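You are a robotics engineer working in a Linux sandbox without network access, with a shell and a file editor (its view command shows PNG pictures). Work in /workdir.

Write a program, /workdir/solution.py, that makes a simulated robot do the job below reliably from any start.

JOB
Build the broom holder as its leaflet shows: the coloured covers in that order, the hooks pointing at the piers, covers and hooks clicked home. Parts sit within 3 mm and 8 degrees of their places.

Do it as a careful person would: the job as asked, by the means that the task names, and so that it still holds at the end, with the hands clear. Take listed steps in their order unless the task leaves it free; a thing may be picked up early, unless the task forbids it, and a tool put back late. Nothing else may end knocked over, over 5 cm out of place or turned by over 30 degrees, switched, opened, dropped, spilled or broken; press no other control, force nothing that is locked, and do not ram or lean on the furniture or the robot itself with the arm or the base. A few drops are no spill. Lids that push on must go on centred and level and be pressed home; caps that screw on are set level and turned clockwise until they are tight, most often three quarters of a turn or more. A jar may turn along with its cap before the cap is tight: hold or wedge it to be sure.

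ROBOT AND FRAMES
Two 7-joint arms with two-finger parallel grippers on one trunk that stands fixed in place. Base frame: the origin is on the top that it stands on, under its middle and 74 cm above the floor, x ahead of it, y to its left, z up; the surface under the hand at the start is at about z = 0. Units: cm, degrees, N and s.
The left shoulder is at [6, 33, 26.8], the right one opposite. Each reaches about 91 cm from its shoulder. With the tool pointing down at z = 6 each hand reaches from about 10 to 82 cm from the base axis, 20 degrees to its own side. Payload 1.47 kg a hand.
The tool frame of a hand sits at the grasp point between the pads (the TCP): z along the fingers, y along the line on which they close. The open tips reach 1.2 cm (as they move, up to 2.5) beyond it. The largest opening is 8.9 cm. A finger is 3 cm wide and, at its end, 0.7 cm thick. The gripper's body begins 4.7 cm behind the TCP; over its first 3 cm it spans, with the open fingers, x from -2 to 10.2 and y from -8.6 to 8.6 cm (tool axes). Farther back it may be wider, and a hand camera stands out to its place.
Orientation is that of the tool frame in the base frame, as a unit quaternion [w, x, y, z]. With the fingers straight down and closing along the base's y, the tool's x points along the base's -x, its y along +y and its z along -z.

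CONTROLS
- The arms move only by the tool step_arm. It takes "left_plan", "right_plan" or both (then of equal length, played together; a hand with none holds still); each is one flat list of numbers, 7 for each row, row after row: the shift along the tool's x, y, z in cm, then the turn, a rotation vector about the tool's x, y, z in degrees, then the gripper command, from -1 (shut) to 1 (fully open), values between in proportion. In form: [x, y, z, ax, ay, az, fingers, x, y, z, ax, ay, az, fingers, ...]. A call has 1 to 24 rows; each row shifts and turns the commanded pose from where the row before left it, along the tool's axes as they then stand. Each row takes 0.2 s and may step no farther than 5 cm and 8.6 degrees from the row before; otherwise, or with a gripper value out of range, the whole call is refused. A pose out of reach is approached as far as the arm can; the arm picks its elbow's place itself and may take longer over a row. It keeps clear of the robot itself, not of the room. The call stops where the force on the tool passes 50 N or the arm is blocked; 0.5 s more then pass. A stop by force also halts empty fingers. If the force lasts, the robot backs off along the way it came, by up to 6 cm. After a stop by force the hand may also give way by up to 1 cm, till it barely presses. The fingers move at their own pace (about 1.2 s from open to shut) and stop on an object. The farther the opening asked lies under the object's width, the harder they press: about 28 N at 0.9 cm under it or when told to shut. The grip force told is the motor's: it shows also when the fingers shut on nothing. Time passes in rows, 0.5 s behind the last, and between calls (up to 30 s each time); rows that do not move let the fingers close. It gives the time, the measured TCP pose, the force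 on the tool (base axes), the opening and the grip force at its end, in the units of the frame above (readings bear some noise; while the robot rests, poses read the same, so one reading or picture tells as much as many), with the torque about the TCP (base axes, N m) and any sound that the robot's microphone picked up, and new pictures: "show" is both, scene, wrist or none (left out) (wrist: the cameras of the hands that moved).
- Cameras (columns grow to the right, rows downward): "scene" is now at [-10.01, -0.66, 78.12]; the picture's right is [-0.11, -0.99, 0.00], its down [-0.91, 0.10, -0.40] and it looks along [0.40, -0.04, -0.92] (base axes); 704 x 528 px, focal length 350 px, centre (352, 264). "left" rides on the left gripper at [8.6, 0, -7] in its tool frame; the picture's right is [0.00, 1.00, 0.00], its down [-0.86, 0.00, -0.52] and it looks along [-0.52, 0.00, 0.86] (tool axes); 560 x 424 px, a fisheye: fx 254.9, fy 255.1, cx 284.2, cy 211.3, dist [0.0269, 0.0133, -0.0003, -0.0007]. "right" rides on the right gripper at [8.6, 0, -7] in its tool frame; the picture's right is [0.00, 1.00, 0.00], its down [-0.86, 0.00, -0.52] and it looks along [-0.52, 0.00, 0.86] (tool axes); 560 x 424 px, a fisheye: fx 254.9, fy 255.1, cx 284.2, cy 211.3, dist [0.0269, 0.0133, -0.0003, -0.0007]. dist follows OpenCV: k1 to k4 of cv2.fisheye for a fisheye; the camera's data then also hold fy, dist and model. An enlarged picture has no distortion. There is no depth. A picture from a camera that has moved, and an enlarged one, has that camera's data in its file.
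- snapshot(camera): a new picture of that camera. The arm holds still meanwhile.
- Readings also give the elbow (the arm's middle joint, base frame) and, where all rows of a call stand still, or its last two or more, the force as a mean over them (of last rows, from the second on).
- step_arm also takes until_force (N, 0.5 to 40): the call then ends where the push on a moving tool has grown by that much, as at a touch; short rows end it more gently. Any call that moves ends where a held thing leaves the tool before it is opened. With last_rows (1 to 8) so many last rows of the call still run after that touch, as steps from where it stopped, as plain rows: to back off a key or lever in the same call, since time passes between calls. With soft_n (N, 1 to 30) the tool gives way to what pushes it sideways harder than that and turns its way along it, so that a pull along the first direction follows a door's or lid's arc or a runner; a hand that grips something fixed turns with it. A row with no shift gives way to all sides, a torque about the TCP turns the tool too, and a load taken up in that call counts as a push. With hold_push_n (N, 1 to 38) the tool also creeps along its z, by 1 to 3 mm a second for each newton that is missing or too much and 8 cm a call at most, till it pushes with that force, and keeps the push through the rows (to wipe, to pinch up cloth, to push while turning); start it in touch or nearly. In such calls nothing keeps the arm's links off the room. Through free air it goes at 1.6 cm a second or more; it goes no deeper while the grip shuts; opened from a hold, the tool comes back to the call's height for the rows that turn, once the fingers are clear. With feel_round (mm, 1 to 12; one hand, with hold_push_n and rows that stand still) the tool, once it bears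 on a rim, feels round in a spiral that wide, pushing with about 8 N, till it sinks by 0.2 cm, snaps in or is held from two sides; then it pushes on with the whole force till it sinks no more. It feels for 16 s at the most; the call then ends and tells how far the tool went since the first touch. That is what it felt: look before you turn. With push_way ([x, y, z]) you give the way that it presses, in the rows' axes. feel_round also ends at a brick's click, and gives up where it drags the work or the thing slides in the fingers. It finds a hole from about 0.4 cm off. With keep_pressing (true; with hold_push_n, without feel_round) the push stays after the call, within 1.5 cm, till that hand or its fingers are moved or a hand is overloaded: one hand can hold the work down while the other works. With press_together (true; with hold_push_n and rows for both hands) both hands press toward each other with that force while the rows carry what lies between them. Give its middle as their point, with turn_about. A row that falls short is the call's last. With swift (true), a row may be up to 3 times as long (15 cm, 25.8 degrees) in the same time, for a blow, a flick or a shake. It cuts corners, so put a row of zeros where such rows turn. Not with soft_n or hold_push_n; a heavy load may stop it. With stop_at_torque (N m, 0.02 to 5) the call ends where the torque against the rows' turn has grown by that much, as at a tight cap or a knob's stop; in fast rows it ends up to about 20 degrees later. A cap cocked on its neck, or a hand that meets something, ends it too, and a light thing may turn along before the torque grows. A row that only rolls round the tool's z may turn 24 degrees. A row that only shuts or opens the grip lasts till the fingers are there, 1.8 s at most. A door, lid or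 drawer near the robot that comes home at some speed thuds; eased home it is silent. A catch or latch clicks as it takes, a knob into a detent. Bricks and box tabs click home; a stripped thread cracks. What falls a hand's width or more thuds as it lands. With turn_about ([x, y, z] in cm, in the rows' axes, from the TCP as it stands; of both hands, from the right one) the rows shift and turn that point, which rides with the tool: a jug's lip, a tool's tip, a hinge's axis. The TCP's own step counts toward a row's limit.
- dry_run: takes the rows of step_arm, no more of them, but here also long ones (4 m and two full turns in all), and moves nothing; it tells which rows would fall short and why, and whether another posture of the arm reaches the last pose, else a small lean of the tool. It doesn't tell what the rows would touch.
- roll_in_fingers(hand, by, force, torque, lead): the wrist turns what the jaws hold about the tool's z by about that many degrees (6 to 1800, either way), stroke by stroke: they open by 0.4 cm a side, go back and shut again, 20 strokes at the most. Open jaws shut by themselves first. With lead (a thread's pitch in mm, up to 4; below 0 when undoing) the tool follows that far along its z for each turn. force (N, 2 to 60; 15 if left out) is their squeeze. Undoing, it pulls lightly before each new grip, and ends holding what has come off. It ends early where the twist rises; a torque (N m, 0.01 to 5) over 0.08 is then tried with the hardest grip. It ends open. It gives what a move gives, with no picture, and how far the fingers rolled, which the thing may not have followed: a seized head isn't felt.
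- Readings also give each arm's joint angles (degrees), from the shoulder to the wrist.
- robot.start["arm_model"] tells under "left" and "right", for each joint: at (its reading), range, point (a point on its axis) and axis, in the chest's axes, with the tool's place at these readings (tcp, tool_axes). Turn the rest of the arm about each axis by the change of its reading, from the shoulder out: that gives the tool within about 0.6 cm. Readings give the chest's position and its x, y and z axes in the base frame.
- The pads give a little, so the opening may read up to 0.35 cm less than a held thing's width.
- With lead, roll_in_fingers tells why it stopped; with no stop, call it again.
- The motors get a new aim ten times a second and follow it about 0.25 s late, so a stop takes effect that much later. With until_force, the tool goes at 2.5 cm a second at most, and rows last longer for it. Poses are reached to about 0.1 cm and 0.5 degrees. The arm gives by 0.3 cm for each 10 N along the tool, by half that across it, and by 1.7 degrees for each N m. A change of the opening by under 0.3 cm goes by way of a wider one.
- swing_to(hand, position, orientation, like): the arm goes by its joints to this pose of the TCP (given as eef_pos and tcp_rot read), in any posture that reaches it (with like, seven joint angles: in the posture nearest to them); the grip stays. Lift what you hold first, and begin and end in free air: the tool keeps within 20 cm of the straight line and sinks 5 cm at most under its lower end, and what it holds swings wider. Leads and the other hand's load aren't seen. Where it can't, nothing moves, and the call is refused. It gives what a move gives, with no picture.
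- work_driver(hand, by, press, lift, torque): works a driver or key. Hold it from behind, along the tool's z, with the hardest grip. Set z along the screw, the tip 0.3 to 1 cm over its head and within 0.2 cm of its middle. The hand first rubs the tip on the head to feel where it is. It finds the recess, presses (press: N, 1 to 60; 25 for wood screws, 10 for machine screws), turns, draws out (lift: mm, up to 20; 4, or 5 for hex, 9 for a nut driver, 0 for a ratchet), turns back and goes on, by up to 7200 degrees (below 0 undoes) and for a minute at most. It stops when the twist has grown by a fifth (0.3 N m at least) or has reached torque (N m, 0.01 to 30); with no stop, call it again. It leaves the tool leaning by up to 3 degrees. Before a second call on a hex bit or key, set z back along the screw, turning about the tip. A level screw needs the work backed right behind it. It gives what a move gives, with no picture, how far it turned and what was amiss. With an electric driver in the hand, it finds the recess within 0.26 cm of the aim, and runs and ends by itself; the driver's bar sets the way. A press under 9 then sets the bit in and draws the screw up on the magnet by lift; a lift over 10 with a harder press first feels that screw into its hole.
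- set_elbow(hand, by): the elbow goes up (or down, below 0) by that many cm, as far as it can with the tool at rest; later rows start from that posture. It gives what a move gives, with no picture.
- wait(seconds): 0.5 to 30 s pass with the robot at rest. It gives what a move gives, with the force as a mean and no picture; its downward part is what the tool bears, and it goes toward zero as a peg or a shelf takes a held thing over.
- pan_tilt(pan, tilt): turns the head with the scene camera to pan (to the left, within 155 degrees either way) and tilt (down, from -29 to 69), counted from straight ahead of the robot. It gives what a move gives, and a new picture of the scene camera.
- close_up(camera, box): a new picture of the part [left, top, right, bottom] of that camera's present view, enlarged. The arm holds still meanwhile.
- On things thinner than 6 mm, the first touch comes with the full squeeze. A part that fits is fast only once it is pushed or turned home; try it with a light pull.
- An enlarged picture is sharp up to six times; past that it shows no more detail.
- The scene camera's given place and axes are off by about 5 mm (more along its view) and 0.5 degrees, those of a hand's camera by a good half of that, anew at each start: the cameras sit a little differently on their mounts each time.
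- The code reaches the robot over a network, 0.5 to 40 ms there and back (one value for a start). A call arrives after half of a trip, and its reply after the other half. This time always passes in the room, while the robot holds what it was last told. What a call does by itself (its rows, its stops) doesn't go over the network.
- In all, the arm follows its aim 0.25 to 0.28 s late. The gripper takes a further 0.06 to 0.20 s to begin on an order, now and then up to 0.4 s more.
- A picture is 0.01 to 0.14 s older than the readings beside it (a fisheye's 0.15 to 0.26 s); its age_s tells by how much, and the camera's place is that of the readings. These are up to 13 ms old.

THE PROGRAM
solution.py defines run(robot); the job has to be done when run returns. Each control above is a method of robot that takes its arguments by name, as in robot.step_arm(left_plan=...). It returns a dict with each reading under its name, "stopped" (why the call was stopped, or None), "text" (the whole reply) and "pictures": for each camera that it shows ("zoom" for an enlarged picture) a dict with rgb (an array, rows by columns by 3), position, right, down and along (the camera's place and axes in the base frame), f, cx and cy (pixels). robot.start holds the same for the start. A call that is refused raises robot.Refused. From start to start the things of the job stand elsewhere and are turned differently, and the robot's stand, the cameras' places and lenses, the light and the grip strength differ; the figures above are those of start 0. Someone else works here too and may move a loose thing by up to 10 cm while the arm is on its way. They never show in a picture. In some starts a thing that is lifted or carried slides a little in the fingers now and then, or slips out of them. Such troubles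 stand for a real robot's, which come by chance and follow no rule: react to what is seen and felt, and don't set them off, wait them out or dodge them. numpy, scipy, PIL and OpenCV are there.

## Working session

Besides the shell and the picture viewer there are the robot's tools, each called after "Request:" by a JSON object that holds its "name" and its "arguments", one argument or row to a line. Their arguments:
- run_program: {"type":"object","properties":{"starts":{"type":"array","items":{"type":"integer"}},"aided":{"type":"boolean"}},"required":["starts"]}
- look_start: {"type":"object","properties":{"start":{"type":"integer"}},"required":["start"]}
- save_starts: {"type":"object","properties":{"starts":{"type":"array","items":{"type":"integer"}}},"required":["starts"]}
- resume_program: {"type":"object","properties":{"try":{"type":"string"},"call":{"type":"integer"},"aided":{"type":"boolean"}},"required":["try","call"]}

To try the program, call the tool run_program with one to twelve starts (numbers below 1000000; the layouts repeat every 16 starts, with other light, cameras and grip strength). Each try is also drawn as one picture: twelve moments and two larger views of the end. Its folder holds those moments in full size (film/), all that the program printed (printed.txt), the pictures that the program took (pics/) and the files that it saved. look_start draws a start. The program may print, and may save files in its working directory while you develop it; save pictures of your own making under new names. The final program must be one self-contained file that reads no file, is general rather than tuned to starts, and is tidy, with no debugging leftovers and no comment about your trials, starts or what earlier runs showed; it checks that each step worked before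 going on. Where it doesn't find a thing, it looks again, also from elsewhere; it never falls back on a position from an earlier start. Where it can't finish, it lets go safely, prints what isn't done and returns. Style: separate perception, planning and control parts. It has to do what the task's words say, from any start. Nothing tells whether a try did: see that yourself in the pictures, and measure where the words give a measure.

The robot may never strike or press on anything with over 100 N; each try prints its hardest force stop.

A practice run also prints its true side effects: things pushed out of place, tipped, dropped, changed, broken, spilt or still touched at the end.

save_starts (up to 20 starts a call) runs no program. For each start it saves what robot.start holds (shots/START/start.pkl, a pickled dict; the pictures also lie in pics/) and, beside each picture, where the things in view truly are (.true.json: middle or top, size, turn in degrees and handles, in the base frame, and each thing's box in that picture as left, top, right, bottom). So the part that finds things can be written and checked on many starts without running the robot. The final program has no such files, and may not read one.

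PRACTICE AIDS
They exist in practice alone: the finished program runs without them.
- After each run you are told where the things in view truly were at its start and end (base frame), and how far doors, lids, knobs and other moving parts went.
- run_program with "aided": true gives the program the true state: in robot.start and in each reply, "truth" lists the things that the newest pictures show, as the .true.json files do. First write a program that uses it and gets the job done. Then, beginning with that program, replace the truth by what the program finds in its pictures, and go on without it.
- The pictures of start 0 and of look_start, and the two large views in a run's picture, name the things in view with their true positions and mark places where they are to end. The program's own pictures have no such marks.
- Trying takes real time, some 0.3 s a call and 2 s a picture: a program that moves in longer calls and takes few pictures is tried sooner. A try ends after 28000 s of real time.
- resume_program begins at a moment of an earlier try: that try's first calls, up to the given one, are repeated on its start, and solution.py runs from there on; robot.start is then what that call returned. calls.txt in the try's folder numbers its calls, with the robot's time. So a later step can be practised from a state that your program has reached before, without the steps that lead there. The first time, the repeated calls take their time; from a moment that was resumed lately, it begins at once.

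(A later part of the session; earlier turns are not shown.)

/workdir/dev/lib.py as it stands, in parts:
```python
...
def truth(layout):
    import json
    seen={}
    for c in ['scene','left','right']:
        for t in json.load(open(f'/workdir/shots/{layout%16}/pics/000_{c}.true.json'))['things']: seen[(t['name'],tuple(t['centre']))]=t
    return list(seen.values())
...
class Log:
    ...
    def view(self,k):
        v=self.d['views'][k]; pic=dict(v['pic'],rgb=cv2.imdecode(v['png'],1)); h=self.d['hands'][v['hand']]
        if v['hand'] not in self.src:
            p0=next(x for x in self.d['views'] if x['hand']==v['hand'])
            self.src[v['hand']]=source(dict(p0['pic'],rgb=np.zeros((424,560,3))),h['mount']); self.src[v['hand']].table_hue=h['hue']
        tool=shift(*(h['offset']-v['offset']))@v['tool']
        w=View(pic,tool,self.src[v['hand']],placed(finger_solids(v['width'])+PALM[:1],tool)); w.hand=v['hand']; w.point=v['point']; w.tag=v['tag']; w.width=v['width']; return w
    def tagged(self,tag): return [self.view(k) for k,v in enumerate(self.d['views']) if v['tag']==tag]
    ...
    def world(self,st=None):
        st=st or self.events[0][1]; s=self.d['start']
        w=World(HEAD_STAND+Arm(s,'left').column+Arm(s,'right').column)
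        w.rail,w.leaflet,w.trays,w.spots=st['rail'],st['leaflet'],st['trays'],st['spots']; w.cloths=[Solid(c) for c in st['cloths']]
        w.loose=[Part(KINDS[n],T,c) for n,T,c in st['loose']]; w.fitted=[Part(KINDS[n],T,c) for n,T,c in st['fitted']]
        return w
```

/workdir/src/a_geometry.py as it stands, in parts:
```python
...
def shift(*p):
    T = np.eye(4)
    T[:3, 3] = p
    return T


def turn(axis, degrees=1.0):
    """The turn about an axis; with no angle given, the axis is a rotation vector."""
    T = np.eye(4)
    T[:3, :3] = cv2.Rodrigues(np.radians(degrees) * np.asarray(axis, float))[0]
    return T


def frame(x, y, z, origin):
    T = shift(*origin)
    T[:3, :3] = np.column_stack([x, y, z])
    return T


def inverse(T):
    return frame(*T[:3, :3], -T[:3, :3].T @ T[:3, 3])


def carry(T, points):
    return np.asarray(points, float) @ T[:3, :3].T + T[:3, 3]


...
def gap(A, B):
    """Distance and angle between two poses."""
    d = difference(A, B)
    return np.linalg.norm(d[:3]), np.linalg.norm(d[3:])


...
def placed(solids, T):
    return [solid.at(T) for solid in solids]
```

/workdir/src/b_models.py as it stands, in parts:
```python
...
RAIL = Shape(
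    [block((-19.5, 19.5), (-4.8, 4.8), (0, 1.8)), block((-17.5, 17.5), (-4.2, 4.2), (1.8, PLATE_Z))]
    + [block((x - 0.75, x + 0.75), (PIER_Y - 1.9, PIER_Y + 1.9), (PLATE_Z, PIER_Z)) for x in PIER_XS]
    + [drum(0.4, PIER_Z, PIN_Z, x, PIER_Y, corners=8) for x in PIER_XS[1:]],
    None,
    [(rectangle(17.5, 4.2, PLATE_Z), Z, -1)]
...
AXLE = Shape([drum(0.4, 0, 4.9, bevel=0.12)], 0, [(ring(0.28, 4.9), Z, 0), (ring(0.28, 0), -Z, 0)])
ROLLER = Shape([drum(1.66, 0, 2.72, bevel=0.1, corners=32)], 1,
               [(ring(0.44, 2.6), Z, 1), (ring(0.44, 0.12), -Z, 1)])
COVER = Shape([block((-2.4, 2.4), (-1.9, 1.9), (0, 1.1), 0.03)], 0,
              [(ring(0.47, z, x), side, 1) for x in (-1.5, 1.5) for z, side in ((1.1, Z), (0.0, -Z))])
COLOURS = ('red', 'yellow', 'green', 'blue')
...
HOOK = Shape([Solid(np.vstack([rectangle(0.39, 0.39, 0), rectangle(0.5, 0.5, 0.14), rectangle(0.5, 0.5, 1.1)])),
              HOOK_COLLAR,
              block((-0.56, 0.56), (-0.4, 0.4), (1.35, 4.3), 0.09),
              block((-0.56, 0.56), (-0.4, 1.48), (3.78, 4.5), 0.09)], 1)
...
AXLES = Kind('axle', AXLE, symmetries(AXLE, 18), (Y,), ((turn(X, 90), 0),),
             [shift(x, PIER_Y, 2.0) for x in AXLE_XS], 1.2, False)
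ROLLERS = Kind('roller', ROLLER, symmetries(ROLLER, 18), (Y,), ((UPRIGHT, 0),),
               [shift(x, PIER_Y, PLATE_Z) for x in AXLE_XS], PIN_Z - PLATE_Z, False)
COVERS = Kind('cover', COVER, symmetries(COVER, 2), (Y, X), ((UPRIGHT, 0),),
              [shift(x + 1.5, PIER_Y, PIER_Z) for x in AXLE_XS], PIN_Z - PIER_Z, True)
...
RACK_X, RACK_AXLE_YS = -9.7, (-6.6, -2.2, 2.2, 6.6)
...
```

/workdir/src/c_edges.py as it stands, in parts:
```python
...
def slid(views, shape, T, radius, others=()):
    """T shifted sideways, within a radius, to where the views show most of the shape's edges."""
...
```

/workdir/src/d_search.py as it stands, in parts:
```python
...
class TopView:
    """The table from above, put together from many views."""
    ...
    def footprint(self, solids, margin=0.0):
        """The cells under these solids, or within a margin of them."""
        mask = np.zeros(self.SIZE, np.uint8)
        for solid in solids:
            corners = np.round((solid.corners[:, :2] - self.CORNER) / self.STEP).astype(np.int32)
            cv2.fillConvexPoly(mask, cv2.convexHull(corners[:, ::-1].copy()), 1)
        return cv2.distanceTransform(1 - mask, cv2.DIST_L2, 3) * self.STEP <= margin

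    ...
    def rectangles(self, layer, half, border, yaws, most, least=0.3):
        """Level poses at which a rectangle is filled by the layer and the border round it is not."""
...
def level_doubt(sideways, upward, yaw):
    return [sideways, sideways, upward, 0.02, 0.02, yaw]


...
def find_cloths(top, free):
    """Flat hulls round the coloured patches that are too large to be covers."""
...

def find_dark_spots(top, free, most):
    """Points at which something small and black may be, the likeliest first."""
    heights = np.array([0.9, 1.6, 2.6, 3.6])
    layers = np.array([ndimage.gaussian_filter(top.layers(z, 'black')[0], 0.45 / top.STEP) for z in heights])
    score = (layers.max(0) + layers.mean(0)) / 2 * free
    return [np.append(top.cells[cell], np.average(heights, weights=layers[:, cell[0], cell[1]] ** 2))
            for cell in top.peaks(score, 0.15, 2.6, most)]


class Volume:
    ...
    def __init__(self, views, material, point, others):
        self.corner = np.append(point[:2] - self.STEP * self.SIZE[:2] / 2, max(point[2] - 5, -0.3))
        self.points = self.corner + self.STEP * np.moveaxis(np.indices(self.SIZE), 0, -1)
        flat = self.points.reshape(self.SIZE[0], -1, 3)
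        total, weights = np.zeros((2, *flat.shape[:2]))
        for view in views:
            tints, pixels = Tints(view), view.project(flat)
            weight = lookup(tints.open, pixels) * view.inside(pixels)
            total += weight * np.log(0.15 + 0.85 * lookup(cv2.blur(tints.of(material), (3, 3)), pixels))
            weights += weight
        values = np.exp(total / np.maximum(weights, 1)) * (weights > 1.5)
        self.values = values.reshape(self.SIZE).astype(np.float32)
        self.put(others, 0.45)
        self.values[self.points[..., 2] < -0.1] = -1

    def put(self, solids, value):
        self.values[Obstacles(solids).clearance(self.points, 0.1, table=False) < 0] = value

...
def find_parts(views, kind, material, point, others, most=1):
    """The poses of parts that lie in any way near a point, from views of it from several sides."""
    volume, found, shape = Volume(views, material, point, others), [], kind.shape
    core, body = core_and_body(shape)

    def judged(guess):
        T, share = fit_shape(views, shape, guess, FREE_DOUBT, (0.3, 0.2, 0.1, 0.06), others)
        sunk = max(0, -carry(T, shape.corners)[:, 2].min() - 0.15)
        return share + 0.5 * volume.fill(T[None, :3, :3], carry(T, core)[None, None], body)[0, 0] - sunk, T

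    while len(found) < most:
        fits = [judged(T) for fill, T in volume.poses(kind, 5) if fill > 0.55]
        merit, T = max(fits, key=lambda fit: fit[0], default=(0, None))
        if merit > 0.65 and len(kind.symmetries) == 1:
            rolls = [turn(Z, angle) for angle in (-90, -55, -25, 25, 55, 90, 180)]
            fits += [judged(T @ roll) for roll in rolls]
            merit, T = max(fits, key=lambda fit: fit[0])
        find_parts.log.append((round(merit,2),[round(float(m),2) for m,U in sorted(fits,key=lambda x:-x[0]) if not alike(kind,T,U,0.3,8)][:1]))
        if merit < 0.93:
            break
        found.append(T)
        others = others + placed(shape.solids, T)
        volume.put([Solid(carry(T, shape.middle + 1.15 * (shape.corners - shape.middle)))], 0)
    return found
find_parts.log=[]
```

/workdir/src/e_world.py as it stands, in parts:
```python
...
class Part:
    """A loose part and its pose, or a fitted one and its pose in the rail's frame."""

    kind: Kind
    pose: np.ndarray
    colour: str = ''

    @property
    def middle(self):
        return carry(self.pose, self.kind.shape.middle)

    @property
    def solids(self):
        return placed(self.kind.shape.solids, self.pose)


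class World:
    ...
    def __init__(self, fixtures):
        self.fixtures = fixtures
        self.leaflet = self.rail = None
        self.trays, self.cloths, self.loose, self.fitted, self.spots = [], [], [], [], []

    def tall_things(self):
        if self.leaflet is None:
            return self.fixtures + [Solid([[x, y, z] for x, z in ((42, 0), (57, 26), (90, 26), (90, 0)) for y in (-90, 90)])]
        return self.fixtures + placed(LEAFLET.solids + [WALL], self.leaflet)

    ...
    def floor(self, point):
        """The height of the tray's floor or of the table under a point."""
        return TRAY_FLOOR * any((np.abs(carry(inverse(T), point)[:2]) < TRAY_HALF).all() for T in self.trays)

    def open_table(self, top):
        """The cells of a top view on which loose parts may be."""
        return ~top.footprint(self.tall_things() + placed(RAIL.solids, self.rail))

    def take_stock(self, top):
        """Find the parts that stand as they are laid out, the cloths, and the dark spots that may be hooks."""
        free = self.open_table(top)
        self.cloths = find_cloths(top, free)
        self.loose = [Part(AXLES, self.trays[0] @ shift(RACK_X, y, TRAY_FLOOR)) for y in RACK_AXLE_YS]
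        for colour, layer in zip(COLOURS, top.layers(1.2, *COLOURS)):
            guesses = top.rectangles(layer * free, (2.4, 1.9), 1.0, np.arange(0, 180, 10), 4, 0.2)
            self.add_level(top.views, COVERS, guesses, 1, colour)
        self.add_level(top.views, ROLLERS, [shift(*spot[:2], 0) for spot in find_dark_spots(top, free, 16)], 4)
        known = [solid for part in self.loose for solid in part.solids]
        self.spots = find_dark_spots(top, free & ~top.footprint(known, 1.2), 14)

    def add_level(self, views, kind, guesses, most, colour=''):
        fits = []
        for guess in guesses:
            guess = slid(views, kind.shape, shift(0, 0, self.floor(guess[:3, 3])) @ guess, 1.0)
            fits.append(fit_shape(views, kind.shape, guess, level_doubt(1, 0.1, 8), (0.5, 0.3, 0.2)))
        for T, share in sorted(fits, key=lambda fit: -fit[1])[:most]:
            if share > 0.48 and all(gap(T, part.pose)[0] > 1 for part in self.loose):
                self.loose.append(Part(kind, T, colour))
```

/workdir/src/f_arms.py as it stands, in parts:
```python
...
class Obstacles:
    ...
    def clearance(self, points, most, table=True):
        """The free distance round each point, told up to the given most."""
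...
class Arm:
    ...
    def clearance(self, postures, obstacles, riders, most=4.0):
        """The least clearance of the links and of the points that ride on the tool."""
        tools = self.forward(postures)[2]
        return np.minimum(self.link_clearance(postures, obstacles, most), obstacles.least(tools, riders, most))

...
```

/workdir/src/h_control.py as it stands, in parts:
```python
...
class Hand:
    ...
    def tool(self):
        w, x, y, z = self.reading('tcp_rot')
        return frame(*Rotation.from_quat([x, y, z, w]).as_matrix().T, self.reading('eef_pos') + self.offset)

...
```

View /workdir/pics/a.png

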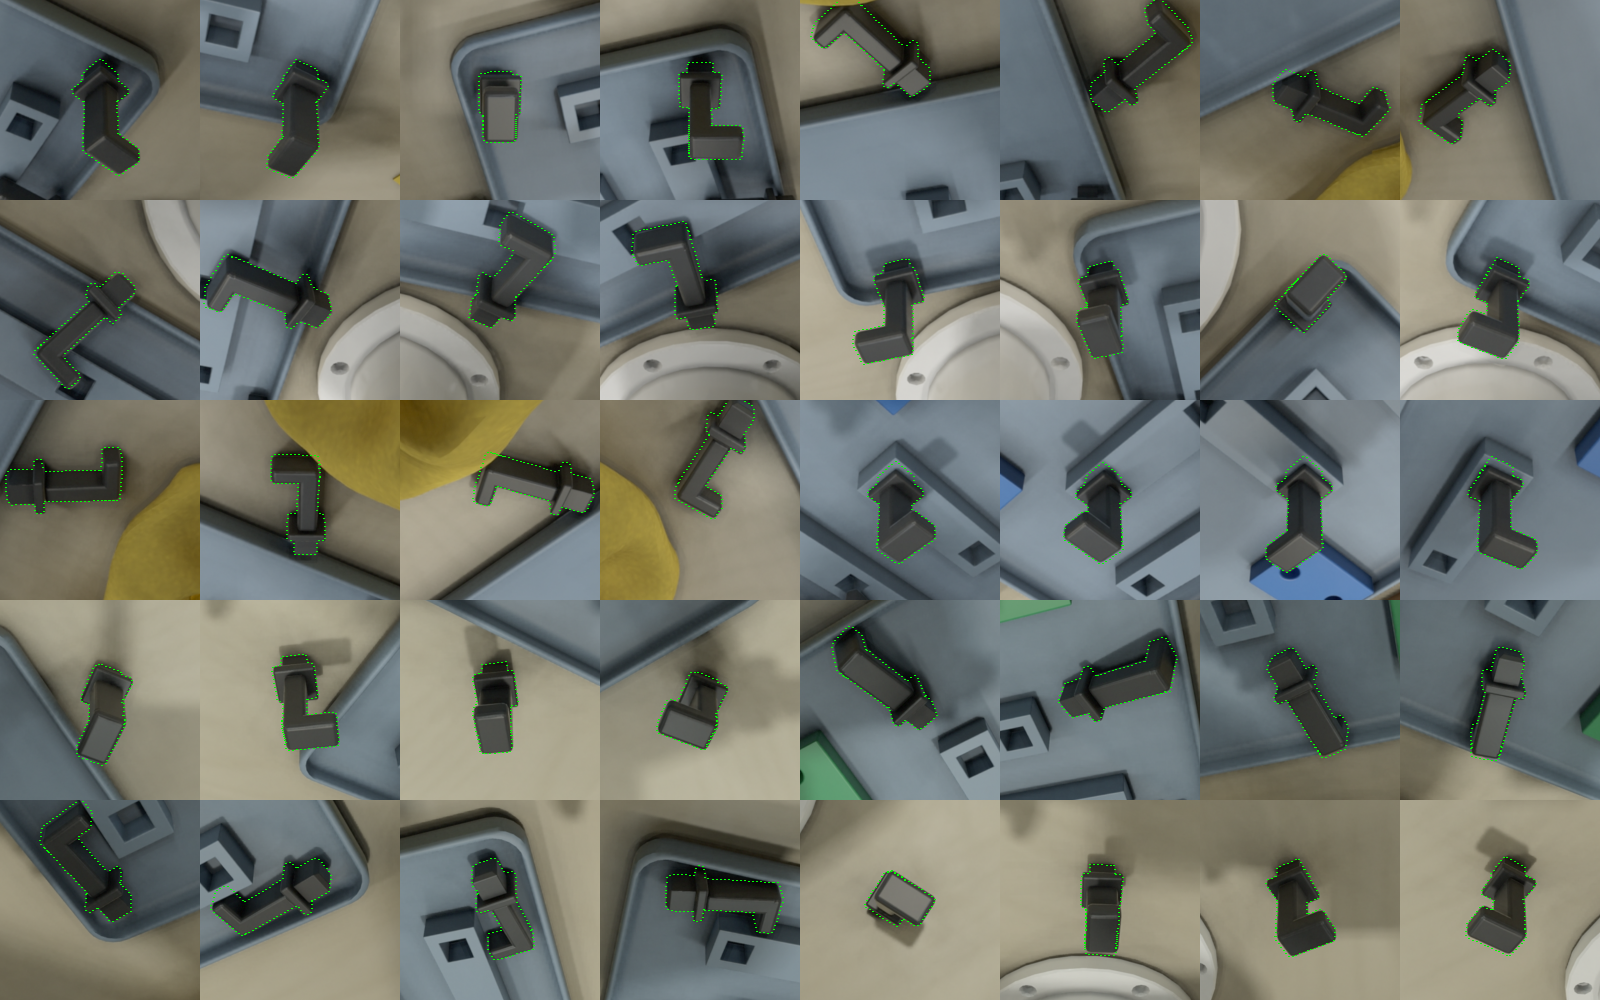

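```bash
cd /workdir && python3 - <<'E'
p='src/d_search.py'; s=open(p).read()
i=s.index("        find_parts.log.append"); j=s.index("        if merit < 0.93")
s=s[:i]+s[j:]
s=s.replace("find_parts.log=[]\n","")
s=s.replace('''def find_dark_spots(top, free, most):
    """Points at which something small and black may be, the likeliest first."""
    heights = np.array([0.9, 1.6, 2.6, 3.6])
    layers = np.array([ndimage.gaussian_filter(top.layers(z, 'black')[0], 0.45 / top.STEP) for z in heights])''',
'''def find_spots(top, material, free, most):
    """Points at which something small of a material may be, the likeliest first."""
    heights = np.array([0.9, 1.6, 2.6, 3.6])
    layers = np.array([ndimage.gaussian_filter(top.layers(z, material)[0], 0.45 / top.STEP) for z in heights])''')
s=s.replace("self.put(others, 0.45)","self.put(others, 0.35)")
s=s.rstrip('\n')+'''


def jaw_stiffness(tool, T, sideways, downward, angle):
    """How well a held part's pose is known: the jaws fix it, but for a slide along their faces and a turn between them."""
    x, y, z = tool[:3, :3].T
    swing = np.radians(np.cross(y, T[:3, 3] - carry(tool, (0, 0, 1.5))))
    modes = np.array([[*x * sideways, 0, 0, 0], [*z * sideways, 0, 0, 0], [*(y * y[2] - Z) * downward, 0, 0, 0],
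                      [*swing * angle, *y * angle]])
    return np.linalg.inv(modes.T @ modes + np.diag(np.square([0.03] * 3 + [0.7] * 3)))


def find_load(view, part, guess, touched=False):
    """The pose of a held part and the share of its edges seen; after a touch, the guess has the right height."""
    shape = part.kind.shape
    if touched:
        stiffness = jaw_stiffness(view.tool, guess, 0.4, 0.0, 4) + np.diag([0, 0, 1 / 0.02 ** 2, 0, 0, 0])
    else:
        stiffness = jaw_stiffness(view.tool, guess, 0.04, 0.3, 3)
    T, share = fit_shape([view], shape, guess, stiffness, (0.3, 0.15, 0.08, 0.05))
    if share < 0.65:
        pivot = view.tool @ shift(0, 0, 1.5)
        for drop, angle in itertools.product((0, 0.4, 0.8, 1.2), (0, -10, 10, -22, 22)):
            slipped = shift(0, 0, -drop * (not touched)) @ pivot @ turn(Y, angle) @ inverse(pivot) @ guess
            fit = fit_shape([view], shape, slipped, jaw_stiffness(view.tool, slipped, 0.15, 0.4, 6), (0.4, 0.2, 0.1, 0.05))
            T, share = fit if fit[1] > share + 0.05 else (T, share)
    return T, share


'''
open(p,'w').write(s)

p='src/e_world.py'; s=open(p).read()
s=s.replace('''    colour: str = ''

''','''    colour: str = ''

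    @property
    def name(self):
        return f'{self.colour} {self.kind.name}'.strip()

''')
s=s.replace('''        self.leaflet = self.rail = None
        self.trays, self.cloths, self.loose, self.fitted, self.spots = [], [], [], [], []
''','''        self.leaflet = self.rail = self.order = None
        self.trays, self.cloths, self.loose, self.fitted = [], [], [], []

    def seats_for(self, kind, colour=''):
        """The empty seats for such a part, in the rail's frame."""
        taken = [part.pose for part in self.fitted if part.kind is kind]
        return [seat for k, seat in enumerate(kind.seats)
                if (not colour or self.order[k] == colour) and all(gap(seat, T)[0] > 2 for T in taken)]

    def lacking(self, kind, colour=''):
        """How many more such parts are needed than are known."""
        return len(self.seats_for(kind, colour)) - sum(part.kind is kind and part.colour == colour for part in self.loose)

    def add(self, part):
        """Note a loose part, unless it is not needed or is known already."""
        if self.lacking(part.kind, part.colour) > 0 and not self.explains(part.middle, 0.3):
            self.loose.append(part)

    def explains(self, point, margin):
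        """Whether a known loose part is at this point."""
        return any(solid.clearance(point) < margin for part in self.loose for solid in part.solids)
''')
i=s.index("    def open_table")
s=s[:i]+'''    def open_table(self, top):
        """The cells of a top view on which parts that are not yet known may be."""
        known = [solid for part in self.loose for solid in part.solids]
        return ~top.footprint(self.tall_things() + placed(RAIL.solids, self.rail)) & ~top.footprint(known, 1.2)

    def take_stock(self, top):
        """Find the cloths, the parts that still lie where they were, and those that stand as they are laid out."""
        before, self.loose = self.loose, []
        self.cloths = find_cloths(top, self.open_table(top))
        for part in before:
            T, share = fit_shape(top.views, part.kind.shape, part.pose, level_doubt(0.1, 0.02, 2), (0.25, 0.15))
            if share > 0.4 and gap(T, part.pose)[0] < 0.3:
                self.add(part)
        self.add_level(top.views, AXLES, [self.trays[0] @ shift(RACK_X, y, 0) for y in RACK_AXLE_YS], 0.3)
        for colour, layer in zip(COLOURS, top.layers(1.2, *COLOURS)):
            guesses = top.rectangles(layer * self.open_table(top), (2.4, 1.9), 1.0, np.arange(0, 180, 10), 4, 0.2)
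            self.add_level(top.views, COVERS, guesses, 1.0, colour)
        spots = find_spots(top, 'black', self.open_table(top), 16)
        self.add_level(top.views, ROLLERS, [shift(*spot[:2], 0) for spot in spots], 1.0)

    def add_level(self, views, kind, guesses, radius, colour=''):
        """Note the parts that stand level within a radius of some guesses."""
        fits = []
        for guess in guesses:
            guess = slid(views, kind.shape, shift(0, 0, self.floor(guess[:3, 3])) @ guess, radius)
            fits.append(fit_shape(views, kind.shape, guess, level_doubt(radius, 0.01, 8), (0.5 * radius, 0.3, 0.2)))
        for T, share in sorted(fits, key=lambda fit: -fit[1]):
            if share > 0.48:
                self.add(Part(kind, T, colour))


'''
open(p,'w').write(s)
E
cat > dev/v3.py <<'E'
exec(open('/workdir/dev/lib.py').read())
_f=fit_shape
def fit_shape(views,shape,*a,**k):
    r=_f(views,shape,*a,**k)
    if shape is AXLE or r[1]>0.3: print({AXLE:'axle',ROLLER:'roller',COVER:'cover',HOOK:'hook'}.get(shape),r[0][:3,3].round(2),round(r[1],2),end=' | ')
    return r
for run in sys.argv[1:]:
    L=Log(run); w=L.world(); vs=[v for v in L.tagged('') if v.point is None]; w.loose=[]
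    top=TopView(vs,w.tall_things()); w.take_stock(top); print('\n',run,len(w.loose)); print(np.array(find_spots(top,'black',w.open_table(top),14)).T.round(1))
    print([t['centre'] for t in truth(int(run[5:])) if 'axle' in t['name']])
    w.add_level(vs,AXLES,[w.trays[0]@shift(RACK_X,y,0) for y in (-4.4,0,4.4)],0.3); print()
E
sed -i "s/w.rail,w.leaflet,w.trays,w.spots=st\['rail'\],st\['leaflet'\],st\['trays'\],st\['spots'\];/w.rail,w.leaflet,w.trays,w.order=st['rail'],st['leaflet'],st['trays'],list(COLOURS);/" dev/lib.py; python3 dev/v3.py start96 start115
```

```text
axle [18.3  21.91  0.31] 0.64 | axle [18.3  26.31  0.31] 0.6 | axle [18.29 30.73  0.31] 0.62 | axle [18.28 35.1   0.31] 0.64 | cover [ 44.61 -40.26  -0.  ] 0.72 | cover [ 37.28 -32.24   0.4 ] 0.78 | cover [ 11.81 -53.83  -0.  ] 0.31 | cover [ 35.51 -41.89   0.4 ] 0.76 | cover [23.81 47.23  0.  ] 0.31 | cover [ 27.43 -29.2    0.4 ] 0.68 | roller [44.92 25.39 -0.  ] 0.85 | roller [38.16  6.45 -0.  ] 0.82 | roller [ 37.41 -11.3   -0.  ] 0.88 | roller [ 4.35 13.37 -0.  ] 0.74 | roller [ 23.53 -48.02  -0.  ] 0.34 | 
 start96 12
[[ 16.   22.8  14.2  14.5  24.   23.5  17.   14.   14.2   6.5  14.   35.2  14.   18. ]
 [-44.8 -47.2 -37.  -28.8 -50.  -34.  -37.5 -39.8 -34.2  11.5 -31.5 -46.5 -43.  -46.5]
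 [  2.2   2.    2.1   2.2   2.    2.3   2.4   1.8   2.5   3.2   1.8   1.7   1.7   1.9]]
[[18.3, 35.1, 2.9], [18.3, 30.7, 2.9], [18.3, 26.3, 2.9], [18.3, 21.9, 2.9]]
axle [17.95 23.78  0.31] 0.36 | axle [17.99 28.16  0.31] 0.38 | axle [17.99 32.58  0.31] 0.34 | 
axle [28.32 26.92  0.34] 0.66 | axle [28.31 31.27  0.34] 0.67 | axle [28.31 35.72  0.34] 0.66 | axle [28.37 40.05  0.34] 0.64 | cover [ 46.3  -44.59  -0.  ] 0.79 | cover [ 46.99 -24.42   0.4 ] 0.75 | cover [ 21.38 -48.74  -0.  ] 0.36 | cover [ 36.58 -63.5   -0.  ] 0.32 | cover [ 40.25 -35.66   0.4 ] 0.76 | cover [33.81 52.67 -0.  ] 0.31 | cover [ 40.35 -27.22   0.4 ] 0.77 | roller [27.15 45.61  0.  ] 0.78 | roller [36.94 41.37  0.4 ] 0.83 | roller [40.2  48.16 -0.  ] 0.85 | roller [41.83 34.89  0.4 ] 0.84 | roller [ 25.26 -38.81   0.4 ] 0.31 | 
 start115 12
[[ 25.2  34.5  28.5  35.8  25.2  35.2  16.2  29.2  37.   38.5  35.2  43.5  32.8  41.2]
 [-37.  -38.  -19.5 -28.5 -39.8 -40.5 -28.   43.8 -26.   43.8  43.8 -41.8 -41.8  43.8]
 [  2.    2.    2.2   1.9   1.9   2.    2.3   2.    1.6   2.    1.9   1.7   1.7   2. ]]
[[28.3, 40.1, 2.9], [28.3, 35.7, 2.9], [28.3, 31.3, 2.9], [28.3, 26.9, 2.9]]
axle [27.75 28.89  0.34] 0.28 | axle [27.78 33.29  0.34] 0.28 | axle [27.88 38.11  0.34] 0.24 | 
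```

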